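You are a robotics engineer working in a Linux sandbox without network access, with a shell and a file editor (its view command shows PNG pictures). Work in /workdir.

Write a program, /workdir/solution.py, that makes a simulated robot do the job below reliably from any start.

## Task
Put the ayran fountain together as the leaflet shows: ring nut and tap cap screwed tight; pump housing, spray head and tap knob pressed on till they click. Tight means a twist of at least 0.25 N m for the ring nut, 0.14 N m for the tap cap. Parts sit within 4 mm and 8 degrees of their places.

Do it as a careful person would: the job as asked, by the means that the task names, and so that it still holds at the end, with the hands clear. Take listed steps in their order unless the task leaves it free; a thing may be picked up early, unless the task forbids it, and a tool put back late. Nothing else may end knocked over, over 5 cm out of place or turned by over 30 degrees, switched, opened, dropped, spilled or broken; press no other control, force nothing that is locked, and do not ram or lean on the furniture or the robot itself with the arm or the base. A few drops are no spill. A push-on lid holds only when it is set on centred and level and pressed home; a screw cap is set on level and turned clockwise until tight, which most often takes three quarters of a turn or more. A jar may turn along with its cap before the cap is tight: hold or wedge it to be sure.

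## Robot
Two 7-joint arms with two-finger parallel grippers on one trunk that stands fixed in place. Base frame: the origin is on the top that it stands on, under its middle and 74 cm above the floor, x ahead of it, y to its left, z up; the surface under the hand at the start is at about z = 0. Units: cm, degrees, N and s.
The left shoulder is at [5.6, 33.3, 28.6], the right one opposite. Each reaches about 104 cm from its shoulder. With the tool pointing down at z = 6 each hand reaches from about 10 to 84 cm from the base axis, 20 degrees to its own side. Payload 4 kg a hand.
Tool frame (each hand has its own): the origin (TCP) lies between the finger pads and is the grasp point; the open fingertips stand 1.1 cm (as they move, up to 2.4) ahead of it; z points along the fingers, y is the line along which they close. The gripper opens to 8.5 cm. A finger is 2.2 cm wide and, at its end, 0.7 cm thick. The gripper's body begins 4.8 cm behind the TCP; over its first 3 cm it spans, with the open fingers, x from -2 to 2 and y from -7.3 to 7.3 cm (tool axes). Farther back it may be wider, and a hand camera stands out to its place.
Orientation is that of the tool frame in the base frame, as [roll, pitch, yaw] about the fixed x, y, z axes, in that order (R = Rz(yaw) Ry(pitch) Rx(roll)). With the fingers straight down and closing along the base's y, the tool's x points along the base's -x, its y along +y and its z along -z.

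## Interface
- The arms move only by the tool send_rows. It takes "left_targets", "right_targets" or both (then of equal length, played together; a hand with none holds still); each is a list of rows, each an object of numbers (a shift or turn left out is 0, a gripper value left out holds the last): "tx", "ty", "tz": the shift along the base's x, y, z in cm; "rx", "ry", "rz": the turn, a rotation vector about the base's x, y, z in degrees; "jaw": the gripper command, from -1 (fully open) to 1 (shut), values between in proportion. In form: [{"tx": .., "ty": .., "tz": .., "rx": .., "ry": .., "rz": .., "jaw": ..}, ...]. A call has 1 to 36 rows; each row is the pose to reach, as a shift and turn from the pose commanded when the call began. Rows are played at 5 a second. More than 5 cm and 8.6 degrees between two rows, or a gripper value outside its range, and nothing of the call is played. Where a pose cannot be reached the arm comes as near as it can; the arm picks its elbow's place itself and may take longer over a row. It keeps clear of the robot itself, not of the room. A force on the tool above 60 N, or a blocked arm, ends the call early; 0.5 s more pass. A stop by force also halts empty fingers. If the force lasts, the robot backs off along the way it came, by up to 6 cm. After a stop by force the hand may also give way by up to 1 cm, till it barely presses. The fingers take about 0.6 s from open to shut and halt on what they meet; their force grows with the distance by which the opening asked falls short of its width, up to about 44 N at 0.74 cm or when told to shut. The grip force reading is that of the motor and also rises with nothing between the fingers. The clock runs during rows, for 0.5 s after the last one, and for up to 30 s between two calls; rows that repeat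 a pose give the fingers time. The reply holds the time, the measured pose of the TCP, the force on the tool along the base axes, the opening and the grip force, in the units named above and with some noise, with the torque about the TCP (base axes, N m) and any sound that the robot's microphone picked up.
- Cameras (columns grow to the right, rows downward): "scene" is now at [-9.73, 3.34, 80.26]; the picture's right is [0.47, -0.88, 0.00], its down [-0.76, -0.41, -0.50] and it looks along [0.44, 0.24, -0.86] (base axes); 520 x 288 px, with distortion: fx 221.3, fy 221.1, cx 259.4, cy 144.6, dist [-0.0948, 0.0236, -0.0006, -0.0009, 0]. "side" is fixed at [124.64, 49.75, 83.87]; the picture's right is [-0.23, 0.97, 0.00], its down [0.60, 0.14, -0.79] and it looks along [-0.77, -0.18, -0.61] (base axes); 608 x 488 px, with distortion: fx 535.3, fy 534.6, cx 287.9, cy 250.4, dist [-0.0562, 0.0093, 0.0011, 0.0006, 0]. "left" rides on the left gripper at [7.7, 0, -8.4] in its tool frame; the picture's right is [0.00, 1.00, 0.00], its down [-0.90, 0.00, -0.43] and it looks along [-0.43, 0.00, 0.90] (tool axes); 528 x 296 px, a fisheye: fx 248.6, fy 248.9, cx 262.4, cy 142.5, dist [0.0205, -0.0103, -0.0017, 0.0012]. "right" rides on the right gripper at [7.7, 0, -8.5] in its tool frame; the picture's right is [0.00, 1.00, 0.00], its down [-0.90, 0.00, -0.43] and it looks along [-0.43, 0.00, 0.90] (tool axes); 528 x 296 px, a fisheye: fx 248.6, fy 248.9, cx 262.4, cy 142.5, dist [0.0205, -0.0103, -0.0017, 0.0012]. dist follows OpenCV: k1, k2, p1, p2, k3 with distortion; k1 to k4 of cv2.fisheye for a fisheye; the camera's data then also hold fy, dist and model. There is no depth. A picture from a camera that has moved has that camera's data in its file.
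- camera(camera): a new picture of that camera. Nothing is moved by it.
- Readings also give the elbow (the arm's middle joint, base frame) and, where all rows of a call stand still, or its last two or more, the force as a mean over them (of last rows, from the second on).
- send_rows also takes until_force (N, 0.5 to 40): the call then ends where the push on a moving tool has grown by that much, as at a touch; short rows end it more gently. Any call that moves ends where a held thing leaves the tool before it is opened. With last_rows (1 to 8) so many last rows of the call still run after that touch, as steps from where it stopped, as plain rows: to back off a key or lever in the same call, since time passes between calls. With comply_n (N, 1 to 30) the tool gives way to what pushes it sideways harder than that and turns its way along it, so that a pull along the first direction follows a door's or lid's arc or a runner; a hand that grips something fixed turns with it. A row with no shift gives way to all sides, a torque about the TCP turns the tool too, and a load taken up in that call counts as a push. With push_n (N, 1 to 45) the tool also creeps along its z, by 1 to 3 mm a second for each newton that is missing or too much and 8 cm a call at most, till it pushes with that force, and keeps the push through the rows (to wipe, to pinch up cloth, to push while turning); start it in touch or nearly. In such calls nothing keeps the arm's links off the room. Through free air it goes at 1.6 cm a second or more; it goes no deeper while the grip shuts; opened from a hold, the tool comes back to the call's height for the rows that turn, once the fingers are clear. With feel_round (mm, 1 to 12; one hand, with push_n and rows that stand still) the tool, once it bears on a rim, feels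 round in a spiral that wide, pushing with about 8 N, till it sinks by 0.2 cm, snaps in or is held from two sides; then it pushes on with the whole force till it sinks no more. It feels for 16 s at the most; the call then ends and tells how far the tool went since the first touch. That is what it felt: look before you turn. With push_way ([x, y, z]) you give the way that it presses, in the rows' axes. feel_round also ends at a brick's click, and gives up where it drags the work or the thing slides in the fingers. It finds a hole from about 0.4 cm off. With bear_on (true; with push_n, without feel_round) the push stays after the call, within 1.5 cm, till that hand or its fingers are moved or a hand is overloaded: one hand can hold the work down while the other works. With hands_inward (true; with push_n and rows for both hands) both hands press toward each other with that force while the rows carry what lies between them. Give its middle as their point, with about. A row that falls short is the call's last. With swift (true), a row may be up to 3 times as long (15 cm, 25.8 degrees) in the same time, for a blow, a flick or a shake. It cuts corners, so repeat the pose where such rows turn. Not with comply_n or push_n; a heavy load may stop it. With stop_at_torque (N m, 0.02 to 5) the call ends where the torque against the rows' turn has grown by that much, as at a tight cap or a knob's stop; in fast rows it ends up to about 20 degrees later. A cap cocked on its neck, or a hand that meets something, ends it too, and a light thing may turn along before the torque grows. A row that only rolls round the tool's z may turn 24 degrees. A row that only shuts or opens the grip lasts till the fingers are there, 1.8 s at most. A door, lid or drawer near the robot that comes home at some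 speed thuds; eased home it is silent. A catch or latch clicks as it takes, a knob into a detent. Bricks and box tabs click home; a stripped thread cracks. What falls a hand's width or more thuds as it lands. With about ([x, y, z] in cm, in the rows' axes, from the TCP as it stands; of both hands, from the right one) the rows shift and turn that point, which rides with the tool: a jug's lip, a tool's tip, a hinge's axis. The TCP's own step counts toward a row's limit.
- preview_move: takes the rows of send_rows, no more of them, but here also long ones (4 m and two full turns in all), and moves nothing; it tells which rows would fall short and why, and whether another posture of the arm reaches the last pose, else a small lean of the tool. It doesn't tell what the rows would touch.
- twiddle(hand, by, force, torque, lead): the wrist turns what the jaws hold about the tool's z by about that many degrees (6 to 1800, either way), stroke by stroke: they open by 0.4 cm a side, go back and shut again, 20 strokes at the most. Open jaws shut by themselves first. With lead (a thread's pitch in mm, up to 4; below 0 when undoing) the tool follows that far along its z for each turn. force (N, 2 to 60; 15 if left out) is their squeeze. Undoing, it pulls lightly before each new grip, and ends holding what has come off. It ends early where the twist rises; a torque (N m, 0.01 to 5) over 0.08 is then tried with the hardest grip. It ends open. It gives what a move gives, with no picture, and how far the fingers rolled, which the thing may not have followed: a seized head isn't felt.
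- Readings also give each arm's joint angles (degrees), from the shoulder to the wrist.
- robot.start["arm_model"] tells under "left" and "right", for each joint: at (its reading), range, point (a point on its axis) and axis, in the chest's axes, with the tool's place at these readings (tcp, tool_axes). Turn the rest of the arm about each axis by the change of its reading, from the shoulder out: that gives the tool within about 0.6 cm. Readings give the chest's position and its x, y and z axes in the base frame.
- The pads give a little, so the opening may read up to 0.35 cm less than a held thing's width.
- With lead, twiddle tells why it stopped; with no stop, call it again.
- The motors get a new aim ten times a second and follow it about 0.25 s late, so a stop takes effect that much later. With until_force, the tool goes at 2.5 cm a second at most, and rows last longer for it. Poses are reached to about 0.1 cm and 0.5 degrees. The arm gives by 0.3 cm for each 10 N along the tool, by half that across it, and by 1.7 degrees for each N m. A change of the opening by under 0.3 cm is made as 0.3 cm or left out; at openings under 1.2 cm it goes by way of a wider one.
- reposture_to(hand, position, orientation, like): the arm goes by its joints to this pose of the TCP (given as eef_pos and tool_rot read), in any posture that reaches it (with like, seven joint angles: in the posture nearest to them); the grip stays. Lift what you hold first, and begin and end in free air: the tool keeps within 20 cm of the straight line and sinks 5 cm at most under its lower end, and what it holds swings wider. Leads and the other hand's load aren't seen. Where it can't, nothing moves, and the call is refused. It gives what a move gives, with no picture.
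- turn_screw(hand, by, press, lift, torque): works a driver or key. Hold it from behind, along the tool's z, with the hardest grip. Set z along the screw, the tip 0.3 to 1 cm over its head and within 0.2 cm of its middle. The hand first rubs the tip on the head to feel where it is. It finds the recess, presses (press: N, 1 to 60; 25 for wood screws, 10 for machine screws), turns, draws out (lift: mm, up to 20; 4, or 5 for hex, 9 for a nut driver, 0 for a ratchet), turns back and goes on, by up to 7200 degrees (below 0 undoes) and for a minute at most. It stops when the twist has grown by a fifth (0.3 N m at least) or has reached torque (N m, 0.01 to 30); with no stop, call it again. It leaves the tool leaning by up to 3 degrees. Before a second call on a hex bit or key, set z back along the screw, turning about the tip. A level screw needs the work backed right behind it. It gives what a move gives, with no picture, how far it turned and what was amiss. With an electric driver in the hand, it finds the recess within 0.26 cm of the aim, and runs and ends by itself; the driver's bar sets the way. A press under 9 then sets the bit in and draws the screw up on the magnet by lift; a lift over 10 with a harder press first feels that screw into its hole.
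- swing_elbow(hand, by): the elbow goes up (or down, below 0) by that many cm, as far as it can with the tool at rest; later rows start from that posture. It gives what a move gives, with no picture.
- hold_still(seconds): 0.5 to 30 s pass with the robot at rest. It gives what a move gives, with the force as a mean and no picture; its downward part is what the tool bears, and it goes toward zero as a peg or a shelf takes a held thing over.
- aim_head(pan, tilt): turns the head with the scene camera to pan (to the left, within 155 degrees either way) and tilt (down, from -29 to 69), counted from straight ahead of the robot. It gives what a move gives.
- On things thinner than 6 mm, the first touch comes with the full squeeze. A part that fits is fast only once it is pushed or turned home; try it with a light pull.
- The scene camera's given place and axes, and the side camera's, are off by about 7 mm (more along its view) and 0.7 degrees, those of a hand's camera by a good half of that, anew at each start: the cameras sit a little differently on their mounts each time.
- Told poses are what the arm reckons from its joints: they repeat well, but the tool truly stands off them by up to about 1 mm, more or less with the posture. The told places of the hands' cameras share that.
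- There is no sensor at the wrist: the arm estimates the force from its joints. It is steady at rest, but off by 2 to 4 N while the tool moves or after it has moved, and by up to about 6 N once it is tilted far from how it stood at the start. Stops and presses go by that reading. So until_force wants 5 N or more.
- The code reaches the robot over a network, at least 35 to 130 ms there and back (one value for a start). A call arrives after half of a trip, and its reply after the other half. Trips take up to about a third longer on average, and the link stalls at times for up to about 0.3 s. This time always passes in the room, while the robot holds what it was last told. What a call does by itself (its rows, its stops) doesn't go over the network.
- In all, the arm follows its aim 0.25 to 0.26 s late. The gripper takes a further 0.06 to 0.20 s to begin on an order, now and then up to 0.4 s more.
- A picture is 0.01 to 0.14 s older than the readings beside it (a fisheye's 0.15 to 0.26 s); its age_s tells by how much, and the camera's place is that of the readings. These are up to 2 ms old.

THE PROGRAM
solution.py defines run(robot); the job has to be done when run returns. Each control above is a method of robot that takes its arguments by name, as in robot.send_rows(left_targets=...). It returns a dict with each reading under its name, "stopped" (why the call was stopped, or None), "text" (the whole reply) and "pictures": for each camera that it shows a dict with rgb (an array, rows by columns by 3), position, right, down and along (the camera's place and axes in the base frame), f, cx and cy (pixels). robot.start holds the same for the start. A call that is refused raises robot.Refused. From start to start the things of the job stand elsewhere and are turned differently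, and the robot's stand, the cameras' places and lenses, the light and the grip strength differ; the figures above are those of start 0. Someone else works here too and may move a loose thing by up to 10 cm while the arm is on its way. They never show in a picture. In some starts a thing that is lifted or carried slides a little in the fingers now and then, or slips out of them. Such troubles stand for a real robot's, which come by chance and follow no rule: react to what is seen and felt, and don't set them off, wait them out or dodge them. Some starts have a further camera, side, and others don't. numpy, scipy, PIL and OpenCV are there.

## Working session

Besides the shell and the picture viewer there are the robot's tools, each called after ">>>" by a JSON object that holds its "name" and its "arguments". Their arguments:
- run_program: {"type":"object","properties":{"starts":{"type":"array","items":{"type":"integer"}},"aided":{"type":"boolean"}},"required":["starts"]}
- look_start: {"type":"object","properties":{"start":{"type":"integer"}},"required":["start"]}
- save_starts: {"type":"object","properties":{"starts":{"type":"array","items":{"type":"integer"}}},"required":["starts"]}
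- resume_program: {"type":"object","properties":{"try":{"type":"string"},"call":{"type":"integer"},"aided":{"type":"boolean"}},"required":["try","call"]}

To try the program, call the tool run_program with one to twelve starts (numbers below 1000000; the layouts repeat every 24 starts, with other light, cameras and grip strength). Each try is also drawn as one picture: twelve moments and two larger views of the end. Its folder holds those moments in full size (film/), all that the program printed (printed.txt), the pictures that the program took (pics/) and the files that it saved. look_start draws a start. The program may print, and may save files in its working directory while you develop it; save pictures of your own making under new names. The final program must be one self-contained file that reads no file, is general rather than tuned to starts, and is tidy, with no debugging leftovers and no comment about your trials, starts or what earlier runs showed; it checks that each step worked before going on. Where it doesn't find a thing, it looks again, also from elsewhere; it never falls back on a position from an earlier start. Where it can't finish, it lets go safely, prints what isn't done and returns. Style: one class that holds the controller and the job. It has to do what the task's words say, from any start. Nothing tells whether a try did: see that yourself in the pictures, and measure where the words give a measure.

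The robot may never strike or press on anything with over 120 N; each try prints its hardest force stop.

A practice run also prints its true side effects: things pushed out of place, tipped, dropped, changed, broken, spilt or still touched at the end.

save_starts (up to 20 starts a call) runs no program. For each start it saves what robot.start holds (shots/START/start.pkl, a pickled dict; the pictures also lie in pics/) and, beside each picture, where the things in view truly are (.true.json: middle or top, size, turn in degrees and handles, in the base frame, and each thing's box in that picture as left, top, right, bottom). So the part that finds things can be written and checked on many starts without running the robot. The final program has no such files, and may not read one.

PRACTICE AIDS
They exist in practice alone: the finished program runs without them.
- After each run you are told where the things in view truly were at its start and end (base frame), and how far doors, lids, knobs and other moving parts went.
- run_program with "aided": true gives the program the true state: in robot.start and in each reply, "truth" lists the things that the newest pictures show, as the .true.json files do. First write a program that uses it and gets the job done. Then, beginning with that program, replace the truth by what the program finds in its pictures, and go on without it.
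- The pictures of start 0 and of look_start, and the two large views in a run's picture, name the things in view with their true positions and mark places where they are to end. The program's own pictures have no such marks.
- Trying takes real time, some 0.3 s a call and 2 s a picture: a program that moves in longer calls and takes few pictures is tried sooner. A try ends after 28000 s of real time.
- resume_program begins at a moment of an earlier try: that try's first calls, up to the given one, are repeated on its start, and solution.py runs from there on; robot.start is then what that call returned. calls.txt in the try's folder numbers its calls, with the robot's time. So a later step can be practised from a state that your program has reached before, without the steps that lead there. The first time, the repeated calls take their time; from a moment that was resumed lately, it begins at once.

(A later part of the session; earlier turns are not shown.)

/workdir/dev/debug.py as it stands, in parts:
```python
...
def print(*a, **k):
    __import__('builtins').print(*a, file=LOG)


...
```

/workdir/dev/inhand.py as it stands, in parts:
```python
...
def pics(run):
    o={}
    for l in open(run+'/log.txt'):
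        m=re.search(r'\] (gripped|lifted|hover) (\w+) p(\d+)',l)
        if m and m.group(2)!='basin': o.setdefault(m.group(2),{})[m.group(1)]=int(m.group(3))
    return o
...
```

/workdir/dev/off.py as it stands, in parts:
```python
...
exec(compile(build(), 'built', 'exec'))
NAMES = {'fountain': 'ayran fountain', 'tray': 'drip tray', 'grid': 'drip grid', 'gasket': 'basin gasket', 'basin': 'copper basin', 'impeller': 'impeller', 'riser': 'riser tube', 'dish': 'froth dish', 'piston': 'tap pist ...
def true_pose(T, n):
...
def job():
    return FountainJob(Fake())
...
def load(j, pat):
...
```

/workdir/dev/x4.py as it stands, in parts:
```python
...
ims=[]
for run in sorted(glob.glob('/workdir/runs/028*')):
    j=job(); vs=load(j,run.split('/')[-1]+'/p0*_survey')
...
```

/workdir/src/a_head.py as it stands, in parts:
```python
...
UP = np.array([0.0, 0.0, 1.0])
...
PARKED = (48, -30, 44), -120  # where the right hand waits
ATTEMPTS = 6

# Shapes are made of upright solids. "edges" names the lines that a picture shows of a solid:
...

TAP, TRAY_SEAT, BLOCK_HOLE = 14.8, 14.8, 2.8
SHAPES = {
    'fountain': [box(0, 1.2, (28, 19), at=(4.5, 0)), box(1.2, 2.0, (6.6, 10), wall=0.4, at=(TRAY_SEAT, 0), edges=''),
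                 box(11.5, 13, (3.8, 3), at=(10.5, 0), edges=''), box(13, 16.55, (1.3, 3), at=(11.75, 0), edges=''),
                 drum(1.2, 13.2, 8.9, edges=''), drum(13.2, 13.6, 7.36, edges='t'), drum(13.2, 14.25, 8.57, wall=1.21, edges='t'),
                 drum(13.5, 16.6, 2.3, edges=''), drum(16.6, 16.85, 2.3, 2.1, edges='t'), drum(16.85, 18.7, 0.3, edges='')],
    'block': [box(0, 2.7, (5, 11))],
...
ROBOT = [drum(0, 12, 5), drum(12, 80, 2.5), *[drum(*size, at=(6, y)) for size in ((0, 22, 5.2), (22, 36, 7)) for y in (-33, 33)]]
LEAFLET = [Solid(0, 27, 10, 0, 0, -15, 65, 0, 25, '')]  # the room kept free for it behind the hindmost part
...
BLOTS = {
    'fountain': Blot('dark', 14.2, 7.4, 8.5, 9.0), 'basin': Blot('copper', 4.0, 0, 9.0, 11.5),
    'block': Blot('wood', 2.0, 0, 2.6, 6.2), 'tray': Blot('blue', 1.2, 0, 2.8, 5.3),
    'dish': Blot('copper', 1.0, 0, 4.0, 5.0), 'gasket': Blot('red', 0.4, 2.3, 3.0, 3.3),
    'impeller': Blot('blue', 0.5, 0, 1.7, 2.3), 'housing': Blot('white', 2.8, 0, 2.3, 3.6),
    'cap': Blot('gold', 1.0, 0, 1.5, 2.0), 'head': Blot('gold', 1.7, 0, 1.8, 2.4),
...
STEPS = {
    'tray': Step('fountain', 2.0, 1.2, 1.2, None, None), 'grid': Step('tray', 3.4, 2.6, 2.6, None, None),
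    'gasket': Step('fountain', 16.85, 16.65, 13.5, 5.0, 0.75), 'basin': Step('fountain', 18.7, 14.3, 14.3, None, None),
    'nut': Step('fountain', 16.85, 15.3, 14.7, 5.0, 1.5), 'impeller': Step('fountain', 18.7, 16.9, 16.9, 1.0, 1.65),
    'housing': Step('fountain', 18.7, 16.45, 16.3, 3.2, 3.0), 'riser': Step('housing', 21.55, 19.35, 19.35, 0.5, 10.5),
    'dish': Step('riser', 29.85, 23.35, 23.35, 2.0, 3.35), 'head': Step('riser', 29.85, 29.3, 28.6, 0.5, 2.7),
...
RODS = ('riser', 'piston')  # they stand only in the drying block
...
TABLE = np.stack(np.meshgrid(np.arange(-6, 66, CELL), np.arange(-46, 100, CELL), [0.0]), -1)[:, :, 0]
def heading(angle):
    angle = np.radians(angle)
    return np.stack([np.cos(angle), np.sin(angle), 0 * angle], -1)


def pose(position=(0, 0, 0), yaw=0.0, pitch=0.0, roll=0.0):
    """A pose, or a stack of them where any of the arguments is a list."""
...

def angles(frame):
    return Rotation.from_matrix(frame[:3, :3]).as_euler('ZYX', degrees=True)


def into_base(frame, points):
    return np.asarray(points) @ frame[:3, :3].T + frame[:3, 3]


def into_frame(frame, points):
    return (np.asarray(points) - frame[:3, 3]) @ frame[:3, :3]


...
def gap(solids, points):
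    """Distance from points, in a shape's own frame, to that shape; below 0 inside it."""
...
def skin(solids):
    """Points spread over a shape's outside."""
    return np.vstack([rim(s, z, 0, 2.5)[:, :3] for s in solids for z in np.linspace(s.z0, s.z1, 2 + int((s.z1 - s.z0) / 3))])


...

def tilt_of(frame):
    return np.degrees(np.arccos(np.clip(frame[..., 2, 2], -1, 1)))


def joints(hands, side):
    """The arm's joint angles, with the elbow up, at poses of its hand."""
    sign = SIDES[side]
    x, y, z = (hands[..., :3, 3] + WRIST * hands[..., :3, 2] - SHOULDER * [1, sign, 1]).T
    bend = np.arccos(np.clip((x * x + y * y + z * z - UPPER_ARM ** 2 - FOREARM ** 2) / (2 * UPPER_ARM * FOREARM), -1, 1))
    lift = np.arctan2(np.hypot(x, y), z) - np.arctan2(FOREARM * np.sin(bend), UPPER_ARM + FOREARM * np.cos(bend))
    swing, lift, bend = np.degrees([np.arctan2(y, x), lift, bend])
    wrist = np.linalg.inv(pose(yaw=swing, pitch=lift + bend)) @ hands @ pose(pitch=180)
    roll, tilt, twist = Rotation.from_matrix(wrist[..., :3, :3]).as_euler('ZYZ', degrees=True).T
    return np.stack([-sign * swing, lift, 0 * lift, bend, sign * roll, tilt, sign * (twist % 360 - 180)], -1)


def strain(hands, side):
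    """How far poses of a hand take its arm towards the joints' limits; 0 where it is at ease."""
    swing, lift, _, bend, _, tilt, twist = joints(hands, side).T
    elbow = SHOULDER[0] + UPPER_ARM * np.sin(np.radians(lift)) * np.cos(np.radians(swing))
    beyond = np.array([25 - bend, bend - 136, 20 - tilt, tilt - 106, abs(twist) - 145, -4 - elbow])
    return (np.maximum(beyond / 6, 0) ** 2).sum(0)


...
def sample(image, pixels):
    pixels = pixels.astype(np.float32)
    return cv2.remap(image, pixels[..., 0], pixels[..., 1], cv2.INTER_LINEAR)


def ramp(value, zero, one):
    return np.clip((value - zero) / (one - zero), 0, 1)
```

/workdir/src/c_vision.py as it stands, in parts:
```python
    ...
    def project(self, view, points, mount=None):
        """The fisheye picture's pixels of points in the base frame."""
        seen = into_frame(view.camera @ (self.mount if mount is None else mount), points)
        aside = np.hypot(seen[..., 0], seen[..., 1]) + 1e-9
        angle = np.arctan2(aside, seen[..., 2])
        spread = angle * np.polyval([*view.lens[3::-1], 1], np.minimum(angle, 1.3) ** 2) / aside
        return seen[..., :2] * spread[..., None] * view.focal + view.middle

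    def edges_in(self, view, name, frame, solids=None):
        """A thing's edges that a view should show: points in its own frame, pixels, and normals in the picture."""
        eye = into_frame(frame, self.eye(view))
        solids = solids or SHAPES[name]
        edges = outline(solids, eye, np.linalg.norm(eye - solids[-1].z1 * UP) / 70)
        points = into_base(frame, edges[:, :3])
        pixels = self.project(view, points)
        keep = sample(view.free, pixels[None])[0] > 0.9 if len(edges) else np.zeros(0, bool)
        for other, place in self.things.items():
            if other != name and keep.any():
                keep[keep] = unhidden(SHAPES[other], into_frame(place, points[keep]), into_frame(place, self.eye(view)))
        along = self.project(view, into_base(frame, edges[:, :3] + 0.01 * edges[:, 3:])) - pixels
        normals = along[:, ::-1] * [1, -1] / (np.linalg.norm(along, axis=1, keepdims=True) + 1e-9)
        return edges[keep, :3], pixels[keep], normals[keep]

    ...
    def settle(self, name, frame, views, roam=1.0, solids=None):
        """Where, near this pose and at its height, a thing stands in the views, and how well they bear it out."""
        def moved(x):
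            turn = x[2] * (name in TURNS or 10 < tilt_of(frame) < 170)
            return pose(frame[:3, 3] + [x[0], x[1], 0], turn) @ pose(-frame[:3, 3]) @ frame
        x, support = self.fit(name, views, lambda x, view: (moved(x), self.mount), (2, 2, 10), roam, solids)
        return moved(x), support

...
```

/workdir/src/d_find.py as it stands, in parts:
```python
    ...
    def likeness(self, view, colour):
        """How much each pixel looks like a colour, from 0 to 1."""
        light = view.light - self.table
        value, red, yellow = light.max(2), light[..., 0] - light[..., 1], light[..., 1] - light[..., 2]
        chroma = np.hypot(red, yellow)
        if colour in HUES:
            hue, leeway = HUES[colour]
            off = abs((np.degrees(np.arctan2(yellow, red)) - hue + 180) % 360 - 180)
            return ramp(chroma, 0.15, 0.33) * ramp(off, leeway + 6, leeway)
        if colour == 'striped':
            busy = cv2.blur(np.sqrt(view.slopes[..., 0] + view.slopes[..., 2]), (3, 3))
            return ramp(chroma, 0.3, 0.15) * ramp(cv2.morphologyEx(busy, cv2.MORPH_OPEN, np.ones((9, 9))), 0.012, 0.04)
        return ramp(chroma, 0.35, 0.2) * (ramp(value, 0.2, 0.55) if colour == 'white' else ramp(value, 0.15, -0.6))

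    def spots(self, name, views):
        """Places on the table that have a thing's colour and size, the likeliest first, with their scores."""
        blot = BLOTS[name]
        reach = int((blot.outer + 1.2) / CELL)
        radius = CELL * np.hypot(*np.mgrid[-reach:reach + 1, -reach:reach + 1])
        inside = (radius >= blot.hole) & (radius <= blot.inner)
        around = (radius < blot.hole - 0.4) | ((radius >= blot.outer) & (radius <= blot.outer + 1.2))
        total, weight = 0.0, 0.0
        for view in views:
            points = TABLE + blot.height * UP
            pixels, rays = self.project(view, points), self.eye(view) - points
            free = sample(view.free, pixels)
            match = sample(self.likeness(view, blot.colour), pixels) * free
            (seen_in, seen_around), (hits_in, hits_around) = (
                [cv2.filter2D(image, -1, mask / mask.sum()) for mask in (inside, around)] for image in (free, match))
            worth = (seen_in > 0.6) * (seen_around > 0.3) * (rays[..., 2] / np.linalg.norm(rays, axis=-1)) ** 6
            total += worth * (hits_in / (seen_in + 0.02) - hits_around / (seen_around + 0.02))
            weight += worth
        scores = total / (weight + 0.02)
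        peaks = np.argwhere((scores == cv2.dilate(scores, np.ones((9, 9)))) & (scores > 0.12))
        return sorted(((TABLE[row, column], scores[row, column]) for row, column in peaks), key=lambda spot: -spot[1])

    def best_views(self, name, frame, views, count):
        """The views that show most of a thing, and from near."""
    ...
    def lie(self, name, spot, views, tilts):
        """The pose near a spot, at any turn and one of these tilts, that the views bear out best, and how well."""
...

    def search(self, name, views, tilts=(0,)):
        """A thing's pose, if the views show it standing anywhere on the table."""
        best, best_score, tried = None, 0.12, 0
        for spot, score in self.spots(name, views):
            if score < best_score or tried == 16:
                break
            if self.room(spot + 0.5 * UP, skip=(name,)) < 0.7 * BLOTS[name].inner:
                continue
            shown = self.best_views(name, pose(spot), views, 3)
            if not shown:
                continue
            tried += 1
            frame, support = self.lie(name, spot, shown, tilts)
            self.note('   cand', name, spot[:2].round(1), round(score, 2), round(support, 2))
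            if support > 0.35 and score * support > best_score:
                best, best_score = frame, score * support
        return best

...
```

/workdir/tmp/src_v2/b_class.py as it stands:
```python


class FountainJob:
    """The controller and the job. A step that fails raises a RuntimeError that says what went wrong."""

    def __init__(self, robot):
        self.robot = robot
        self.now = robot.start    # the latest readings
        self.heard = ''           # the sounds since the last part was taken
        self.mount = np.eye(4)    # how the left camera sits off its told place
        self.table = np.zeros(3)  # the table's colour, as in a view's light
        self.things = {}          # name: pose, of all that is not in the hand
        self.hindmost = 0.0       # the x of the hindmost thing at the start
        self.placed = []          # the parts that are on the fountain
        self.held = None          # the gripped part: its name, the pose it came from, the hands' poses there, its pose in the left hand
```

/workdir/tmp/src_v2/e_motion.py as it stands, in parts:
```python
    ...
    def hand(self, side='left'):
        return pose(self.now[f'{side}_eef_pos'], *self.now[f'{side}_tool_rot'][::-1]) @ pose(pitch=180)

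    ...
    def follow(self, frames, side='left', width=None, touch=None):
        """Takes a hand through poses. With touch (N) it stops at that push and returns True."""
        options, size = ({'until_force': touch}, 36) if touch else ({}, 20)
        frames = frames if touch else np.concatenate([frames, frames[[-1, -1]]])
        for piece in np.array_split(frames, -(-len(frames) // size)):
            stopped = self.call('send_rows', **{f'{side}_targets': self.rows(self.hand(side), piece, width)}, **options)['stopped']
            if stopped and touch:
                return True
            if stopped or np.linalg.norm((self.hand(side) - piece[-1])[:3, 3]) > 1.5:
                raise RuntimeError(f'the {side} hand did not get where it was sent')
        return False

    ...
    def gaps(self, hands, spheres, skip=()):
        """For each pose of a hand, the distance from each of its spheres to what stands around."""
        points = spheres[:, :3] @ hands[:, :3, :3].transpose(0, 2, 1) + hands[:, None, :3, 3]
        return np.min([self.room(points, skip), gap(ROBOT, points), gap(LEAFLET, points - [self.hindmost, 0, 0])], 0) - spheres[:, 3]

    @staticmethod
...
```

```bash
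cd /workdir/dev; cat > lm.py <<'EOF'
from off import *
import re, collections
R=collections.defaultdict(list)
for run in sorted(glob.glob('/workdir/runs/028*')):
    log=open(run+'/log.txt').read(); run=run.split('/')[-1]
    for n,k in re.findall(r'\] hover (\w+) p(\d+)',log):
        j=job(); v=load(j,f'{run}/p{int(k):03d}_')[0]; d=v.d
        j.things=dict(d['things'])
        if not d['held']: continue
        j.things[n]=v.hand@d['held'][1]
        a='basin' if 'basin' in d['placed'] else 'fountain'
        F=j.things[a]; m=len(j.edges_in(v,a,F)[0])
        G,s=j.settle(a,F,[v],0.6)
        rng=np.random.default_rng(int(k)); bad=[]
        for r in (1.5,3,6):
            T=dict(j.things); sh=pose(r*heading(rng.uniform(0,360)))
            for q in [a,'fountain']+d['placed']: j.things[q]=sh@T[q]
            G2,s2=j.settle(a,j.things[a],[v],0.6); bad.append((s2,np.linalg.norm((G2-j.things[a])[:3,3]))); j.things=T
        R[n].append((run[-3:],m,s,np.linalg.norm((G-F)[:3,3]),bad))
for n,L in R.items():
    print(n,' '.join(f'{m}:{s:.2f}/{e:.2f}' for r,m,s,e,b in L))
    print('     false-still:',[(r,round(s,2),round(e,2)) for r,m,_,_,b in L for s,e in b if s>0.4 and e<0.4])
EOF
python lm.py; cd ..; grep -h -B1 -A0 'NOT\|SAY' runs/028*/log.txt | grep SAY | cut -c1-90 | sed 's/^\[[0-9]*\] //' | cut -d'|' -f1 | sort | uniq -c | sort -rn; grep -c 'found' runs/028*/log.txt
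```

```text
tray 119:0.79/0.38 133:0.63/0.21 132:0.64/0.22 79:0.10/0.70 76:0.13/3.70 77:0.14/1.44 132:0.67/0.22 132:0.62/0.24 132:0.64/0.21 133:0.65/0.24 129:0.66/0.22 132:0.63/0.22 131:0.67/0.25 132:0.64/0.21
     false-still: [('259', np.float64(0.46), np.float64(0.3))]
grid 125:0.74/0.37 124:0.78/0.31 122:0.75/0.35 123:0.79/0.32 124:0.76/0.36 127:0.76/0.38 125:0.77/0.39 119:0.75/0.31 120:0.75/0.33 119:0.77/0.11 121:0.75/0.39
     false-still: [('126', np.float64(0.61), np.float64(0.27)), ('259', np.float64(0.45), np.float64(0.15)), ('260', np.float64(0.54), np.float64(0.29))]
gasket 374:0.81/0.04 380:0.78/0.04 302:0.84/0.02 305:0.84/0.04 297:0.83/0.03 305:0.81/0.00 304:0.81/0.02 304:0.85/0.02 304:0.83/0.04 308:0.85/0.02 307:0.81/0.09 308:0.82/0.01 309:0.83/0.03 305:0.85/0.01 299:0.83/0.02 310:0.84/0.04 301:0.80/0.02 309:0.84/0.02 300:0.83/0.07 312:0.85/0.02 293:0.82/0.02 314:0.84/0.02
     false-still: [('260', np.float64(0.42), np.float64(0.4))]
basin 214:0.14/0.18 237:0.68/0.22 77:0.97/0.29 237:0.65/0.19 77:0.97/0.32 239:0.70/0.21 79:0.96/0.27 232:0.68/0.19 210:0.08/0.46 189:0.07/0.88 201:0.10/1.05 203:0.12/0.65 235:0.67/0.08 242:0.67/0.21 239:0.71/0.24 203:0.07/1.40
     false-still: [('132', np.float64(0.43), np.float64(0.35)), ('132', np.float64(0.42), np.float64(0.37)), ('259', np.float64(0.52), np.float64(0.38))]
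nut 217:0.77/0.06 211:0.84/0.03 208:0.86/0.06 173:0.88/0.04 202:0.87/0.04 212:0.84/0.02 188:0.82/0.06 223:0.81/0.06 220:0.68/0.08 181:0.83/0.07
     false-still: []
impeller 225:0.73/0.08 201:0.85/0.03 208:0.85/0.06 185:0.81/0.01 207:0.86/0.03 204:0.82/0.04 187:0.81/0.04 204:0.82/0.04 204:0.84/0.02 183:0.81/0.04
     false-still: []
housing 246:0.78/0.07 188:0.92/0.06 196:0.91/0.03 179:0.91/0.03 187:0.87/0.04 196:0.88/0.06 177:0.92/0.06 199:0.83/0.06 191:0.88/0.04 179:0.89/0.05
     false-still: []
riser 195:0.72/0.02 165:0.75/0.15 220:0.74/0.07 177:0.69/0.09 196:0.84/0.01 208:0.80/0.02 191:0.87/0.04 202:0.75/0.06 165:0.80/0.02 196:0.85/0.09
     false-still: []
dish 185:0.69/0.08 175:0.84/0.07 193:0.79/0.05 177:0.77/0.03 174:0.80/0.01 178:0.82/0.05 181:0.81/0.05 193:0.78/0.05 185:0.86/0.06 179:0.79/0.07
     false-still: []
head 127:0.70/0.00 173:0.90/0.05 194:0.83/0.04 174:0.85/0.04 173:0.91/0.03 187:0.83/0.03 178:0.89/0.05 192:0.84/0.03 177:0.88/0.05 174:0.92/0.07
     false-still: []
piston 170:0.74/0.03 103:0.69/0.08 141:0.68/0.06 175:0.78/0.05 144:0.68/0.09 146:0.72/0.12 144:0.72/0.10 127:0.72/0.05 236:0.74/0.08 145:0.69/0.09
     false-still: []
cap 195:0.72/0.12 55:0.70/0.06 184:0.78/0.03 132:0.63/0.04 120:0.75/0.00 111:0.65/0.06 125:0.65/0.04 190:0.75/0.05 117:0.61/0.05
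     false-still: []
knob 166:0.76/0.12 78:0.64/0.08 91:0.61/0.30 91:0.68/0.10 79:0.63/0.25 21:0.66/0.09 20:0.35/3.59 86:0.67/0.10
     false-still: []
      6 SAY basin: the fingers met something on their way to it 
      5 SAY tray: the left hand did not get where it was sent 
      5 SAY cap: it did not get tight 
      4 SAY piston: it would not stay in sight 
      3 SAY basin: it would not go on 
      2 SAY tray: it slipped out of the fingers 
      2 SAY dish: it slipped out of the fingers 
      2 SAY cap: it slipped out of the fingers 
      1 SAY the left hand did not get where it was sent 
      1 SAY piston: it would not go on 
      1 SAY piston: it slipped out of the fingers 
      1 SAY housing: it slipped out of the fingers 
      1 SAY basin: it slipped out of the fingers 
runs/028_start126/log.txt:15
runs/028_start132/log.txt:15
runs/028_start251/log.txt:14
runs/028_start253/log.txt:14
runs/028_start254/log.txt:31
runs/028_start255/log.txt:13
runs/028_start256/log.txt:15
runs/028_start257/log.txt:13
runs/028_start258/log.txt:14
runs/028_start259/log.txt:13
runs/028_start260/log.txt:14
runs/028_start261/log.txt:16
```

```bash
cd /workdir; grep -h calibrated runs/028*/log.txt runs/03*/log.txt | cut -c1-120; grep -h twiddle runs/028*/log.txt | grep -v stopped | cut -c1-110 | awk '{print $3,$4,$5,$6,$7,$8,$9,$10}' | sort | uniq -c | sort -rn | head; cat dev/blot.py; cat dev/dig.py
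```

```text
[44] calibrated 0.87 err [-0.08 -0.04  0.  ] yaw 0.0 [ 0.23 -0.6   0.39] [-0.12 -0.35  0.03]
[50] calibrated 0.88 err [ 0.18 -0.08  0.  ] yaw 0.2 [-0.19  0.37  0.18] [-0.39  0.61  0.09]
[44] calibrated 0.88 err [0.03 0.03 0.  ] yaw 0.0 [-0.16  0.16  0.2 ] [-0.03  0.01 -0.34]
[46] calibrated 0.88 err [-0.06 -0.01  0.  ] yaw 0.3 [-0.11 -0.01  0.05] [-0.14  0.21 -0.03]
[42] calibrated 0.89 err [ 0.   -0.11  0.  ] yaw 0.4 [ 0.27 -0.08 -0.13] [0.06 0.34 0.2 ]
[44] calibrated 0.9 err [0.07 0.04 0.  ] yaw 0.3 [-0.02  0.19  0.48] [-0.17  0.1   0.16]
[42] calibrated 0.88 err [ 0.06 -0.03  0.  ] yaw 0.2 [0.27 0.17 0.65] [ 0.35 -0.04  0.08]
[42] calibrated 0.86 err [-0.06  0.06  0.  ] yaw -0.4 [ 0.11 -0.27  0.15] [ 0.32  0.17 -0.34]
[46] calibrated 0.89 err [ 0.04 -0.04  0.  ] yaw -0.2 [-0.07  0.23 -0.29] [-0.01  0.12 -0.33]
[42] calibrated 0.87 err [-0.    0.04  0.  ] yaw 0.0 [-0.1  -0.07 -0.11] [-0.1   0.57  0.52]
[42] calibrated 0.89 err [-0.09  0.11  0.  ] yaw -0.1 [-0.53  0.11 -0.04] [-0.25 -0.06 -0.37]
[42] calibrated 0.87 err [-0.04  0.03  0.  ] yaw 0.4 [-0.05  0.11  0.14] [-0.21 -0.27 -0.14]
[44] calibrated 0.88 err [0.04 0.04 0.  ] yaw -0.1 [-0.14  0.16  0.21] [ 0.09 -0.07 -0.36]
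[44] calibrated 0.89 err [0.06 0.05 0.  ] yaw 0.2 [-0.    0.23  0.48] [-0.07  0.07  0.22]
[42] calibrated 0.9 err [-0.08  0.13  0.  ] yaw -0.3 [-0.51  0.12 -0.05] [-0.07 -0.12 -0.35]
[44] calibrated 0.89 err [0.03 0.05 0.  ] yaw -0.1 [-0.18  0.17  0.22] [ 0.07  0.   -0.31]
[44] calibrated 0.9 err [0.06 0.05 0.  ] yaw 0.2 [0.   0.17 0.45] [-0.17  0.07  0.12]
[42] calibrated 0.89 err [ 0.05 -0.05  0.  ] yaw 0.3 [0.23 0.14 0.66] [ 0.29  0.05 -0.01]
[42] calibrated 0.88 err [-0.07  0.06  0.  ] yaw -0.3 [ 0.12 -0.26  0.17] [ 0.22  0.13 -0.31]
[42] calibrated 0.89 err [-0.09  0.12  0.  ] yaw -0.1 [-0.52  0.11 -0.04] [-0.23 -0.1  -0.38]
     10 nut the twist at the wrist rose to
      8 cap the twist at the wrist rose to
      1 nut None 720.0 6 [ 31.78 24.76 17.32
      1 nut None 720.0 6 [ 31.73 24.8 17.41
      1 nut None 720.0 6 [ 31.7 24.82 17.23
      1 nut None 720.0 6 [ 31.24 26.43 16.77
      1 nut None 720.0 6 [ 31.21 26.42 16.94
      1 nut None 720.0 6 [ 31.14 26.43 17.04
      1 nut None 720.0 6 [ 28.58 27.36 17.02
      1 nut None 720.0 6 [ 28.55 27.35 17.42
from off import *
ims=[]
for run in ('032_start255','032_start256','032_start257'):
    j=job(); vs=load(j,run+'/p*_tour'); j.table=vs[0].d['table']; c=np.array(vs[-1].d['truth'][NAMES['riser']]['centre'])
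    v=min(vs,key=lambda v: np.linalg.norm(j.project(v,c)-[264,120]))
    light=v.light-j.table; value=light.max(2); chroma=np.hypot(light[...,0]-light[...,1],light[...,1]-light[...,2])
    grey=light.mean(2).astype(np.float32)
    top=cv2.morphologyEx(grey,cv2.MORPH_TOPHAT,np.ones((7,7)))
    m=ramp(chroma,0.35,0.2)*ramp(top,0.1,0.35)
    ims+=[v.rgb[...,::-1],cv2.cvtColor((m*255).astype(np.uint8),8)]
save(ims,2)
import sys, re, glob, os, numpy as np
def vec(s): return np.array(s.split(), float)
def digest(d):
    L = open(d + '/log.txt').read().split('\n'); out = []; stage = ''; ref = None; tb = False
    for l in L:
        keep = False
        if '====' in l: stage = l.split()[2]
        if any(k in l for k in ('MOVED', 'NOT', '  >', ' feel ', 'SAY', 'Error', 'crack', 'thud', 'in hand')): keep = True
        if 'stopped:' in l and 'snap' not in l and 'torque asked' not in l: keep = True
        if ' found ' in l and stage: keep = True
        m = re.search(r'err \[([^\]]*)\]', l)
        if m and np.abs(vec(m.group(1))).max() > (0.5 if 'found' in l else 0.2): keep = True
        m = re.search(r'sup ([\d.]+)', l)
        if m and float(m.group(1)) < 0.6: keep = True
        m = re.search(r'calibrated ([\d.]+)', l)
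        if m and float(m.group(1)) < 0.7: keep = True
        m = re.search(r'belief \[([^\]]*)\] true \[([^\]]*)\] tilt (\d+)', l)
        if m and (np.abs(vec(m.group(1)) - vec(m.group(2))).max() > 0.25 or int(m.group(3)) > 1): keep = True; l = re.sub(r'stance \[[^\]]*\]| F \[.*', '', l)
        m = re.search(r'to seat \[([^\]]*)\]', l)
        if m and np.abs(vec(m.group(1))[:2]).max() > 0.25: keep = True
        m = re.search(r'pressed \w+ (\d+)', l)
        if m and int(m.group(1)) >= 40: keep = True
        if keep: out.append('    ' + re.sub(r' +', ' ', l)[:230])
    end = [l for l in L if l.startswith('END')]
    HOME = dict(tray=(14.8,1.2),grid=(14.8,2.6),gasket=(0,13.5),basin=(0,14.3),nut=(0,14.7),impeller=(0,16.9),housing=(0,16.3),riser=(0,19.35),dish=(0,23.35),head=(0,28.6),piston=(14.8,14.9),cap=(14.8,18.9),knob=(14.8,21.9))
    bad = []
    for l in L:
        m = re.match(r'  final (\w+) \[([^\]]*)\] tilt (\d+)', l)
        if m:
            e = vec(m.group(2)) - [HOME[m.group(1)][0], 0, HOME[m.group(1)][1]]
            if np.linalg.norm(e) > 0.3 or int(m.group(3)) > 3: bad.append(m.group(1) + (str(e.round(2)) if len(bad) < 2 else ''))
    print(os.path.basename(d), ' '.join(end[0].split()[:3]) if end else 'NO END', 'last', stage, 'BAD ' + ' '.join(bad) if bad else 'ok', 'snaps', sum('heard snap' in l for l in L), 'tight', sum('twiddle stopped: the twist at the wrist rose to the torque' in l for l in L))
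    print('\n'.join(out[:int(os.environ.get('N', 25))])) if out else None
pat = sys.argv[1] if sys.argv[1:] else sorted(glob.glob('/workdir/runs/*'))[-1].split('/')[-1][:3]
for d in sorted(glob.glob(f'/workdir/runs/{pat}*')): digest(d)
```

```bash
cd /workdir; cp -r src tmp/src_v3; python - <<'EOF'
import re
def edit(path, pairs):
    s = open(path).read()
    for a, b in pairs:
        assert s.count(a) == 1, (path, a, s.count(a))
        s = s.replace(a, b)
    open(path, 'w').write(s)

edit('src/a_head.py', [
("ATTEMPTS = 6\n", "CLEAR = 16.0  # how high a part is carried till the fountain has been seen again\nATTEMPTS = 8\n"),
("""    swing, lift, _, bend, _, tilt, twist = joints(hands, side).T
""", """    swing, lift, _, bend, roll, tilt, twist = joints(hands, side).T
"""),
("20 - tilt, tilt - 106, abs(twist) - 145,", "abs(roll) - 100, 20 - tilt, tilt - 106, abs(twist) - 145,"),
("""def tilt_of(frame):
    return np.degrees(np.arccos(np.clip(frame[..., 2, 2], -1, 1)))
""", """def tilt_of(frame):
    return np.degrees(np.arccos(np.clip(frame[2, 2], -1, 1)))


def top_of(name, frame):
    return into_base(frame, skin(SHAPES[name]))[:, 2].max()


def apart(frame, other):
    return np.linalg.norm((frame - other)[:3, 3])


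def raised(frame, height):
    \"\"\"A pose brought straight up to a height, unless it is higher already.\"\"\"
    return pose(max(height - frame[2, 3], 0) * UP) @ frame
"""),
])
edit('src/b_class.py', [
("""        self.hindmost = 0.0       # the x of the hindmost thing at the start
""", """        self.homes = []           # the points of the table at which the parts stood at the start
        self.hindmost = 0.0       # the x of the hindmost thing at the start
"""),
("""        self.held = None          # the gripped part: its name, the pose it came from, the hands' poses there, its pose in the left hand
""", """        self.held = None          # the gripped part: name, grip, the pose it came from, the hands' poses there, its pose in the left hand
        self.unsure = False       # whether something has gone wrong since things were last seen
"""),
])
edit('src/c_vision.py', [
("""        for other, place in self.things.items():
""", """        for other, place in [*self.things.items(), *([(self.held.name, view.hand @ self.held.grasp)] if self.held else [])]:
"""),
])
s = open('src/d_find.py').read()
s = s[:s.index("    def search(self")] + '''    def search(self, name, views, tilts=(0,), passed=()):
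        """A thing's likeliest pose in the views, away from the points passed over, or None."""
        best, best_score, tried = None, 0.12, 0
        for spot, score in self.spots(name, views):
            if score < best_score or tried == 16:
                break
            room = self.room(spot + np.outer((0.5, 3, 5), UP), self.group(name)).min()
            if room < 0.7 * BLOTS[name].inner or any(np.linalg.norm((spot - point)[:2]) < 2.5 for point in passed):
                continue
            shown = self.best_views(name, pose(spot), views, 3)
            if not shown:
                continue
            tried += 1
            frame, support = self.lie(name, spot, shown, tilts)
            self.note('   cand', name, spot[:2].round(1), round(score, 2), round(support, 2))
            if support > 0.35 and score * support > best_score:
                best, best_score = frame, score * support
        return best

    def room(self, points, skip=()):
        """The distance from points to the nearest of the known things."""
        gaps = [gap(SHAPES[name], into_frame(frame, points)) for name, frame in self.things.items() if name not in skip]
        return np.min([gap(ROBOT, points), gap(LEAFLET, points - [self.hindmost, 0, 0]), *gaps], 0)

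    def landmark(self):
        """The thing that shows best where the fountain stands."""
        return 'basin' if 'basin' in self.placed else 'fountain'

    def group(self, name):
        """A thing and all that moves with it."""
        return ('fountain', *self.placed) if name == self.landmark() else (name,)

    def enter(self, name, frame):
        """Notes where a thing is now, with all that moves with it."""
        shift = frame @ np.linalg.inv(self.things.setdefault(name, frame))
        self.things.update({other: shift @ self.things[other] for other in self.group(name)})

    def stock_block(self, views):
        """Places the riser and the piston, which is the white one, in the drying block's holes."""
        holes = self.things['block'] @ HOLES
        stems = holes[:, None, :3, 3] + np.outer(np.linspace(3, 7.5, 10), UP)
        whiteness = sum((sample(self.likeness(view, 'white'), pixels) * sample(view.free, pixels)).mean(1)
                        for view in self.best_views('block', self.things['block'], views, 4) for pixels in [self.project(view, stems)])
        self.note('   whiteness', whiteness)
        for name, hole in zip(RODS, holes[np.argsort(whiteness)]):
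            if name not in self.placed:
                self.things[name] = hole

    def find(self, names, views):
        """Enters those of these things that the views show upright on the table, and returns the others."""
        missing = []
        for name in names:
            frame = self.search(name, views)
            if frame is None:
                missing.append(name)
                continue
            self.enter(name, frame)
            if name == 'block':
                self.stock_block(views)
        return missing

    def note(self, *words):
        pass
'''
open('src/d_find.py', 'w').write(s)
edit('src/d_find.py', [
("""        return ramp(chroma, 0.35, 0.2) * (ramp(value""", """        if colour == 'shiny':
            return ramp(chroma, 0.35, 0.2) * ramp(cv2.morphologyEx(light.mean(2), cv2.MORPH_TOPHAT, np.ones((7, 7))), 0.1, 0.35)
        return ramp(chroma, 0.35, 0.2) * (ramp(value"""),
('''        """Places on the table that have a thing's colour and size, the likeliest first, with their scores."""
        blot = BLOTS[name]
''', '''        """Places at a thing's level that have its colour and size, the likeliest first, with their scores."""
        blot, places = BLOTS[name], TABLE + (STEPS[name].home if name in self.placed else 0) * UP
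'''),
("points = TABLE + blot.height * UP", "points = places + blot.height * UP"),
("sorted(((TABLE[row, column],", "sorted(((places[row, column],"),
])
edit('src/a_head.py', [
("TAP, TRAY_SEAT, BLOCK_HOLE = 14.8, 14.8, 2.8", "TAP = TRAY_SEAT = 14.8"),
("""def angles(frame):
""", """HOLES = pose([(0, 2.8, 0.5), (0, -2.8, 0.5)])  # where rods stand in the drying block


def angles(frame):
"""),
])
edit('src/e_motion.py', [
("""        return np.min([self.room(points, skip), gap(ROBOT, points), gap(LEAFLET, points - [self.hindmost, 0, 0])], 0) - spheres[:, 3]
""", """        table = np.where(spheres[:, 3] > 0.5, points[..., 2], np.inf)  # fingertips and loads may come down to it
        return np.minimum(self.room(points, skip), table) - spheres[:, 3]
"""),
("np.linalg.norm((self.hand(side) - piece[-1])[:3, 3]) > 1.5", "apart(self.hand(side), piece[-1]) > 1.5"),
])
EOF
```

```text
(no output)
```

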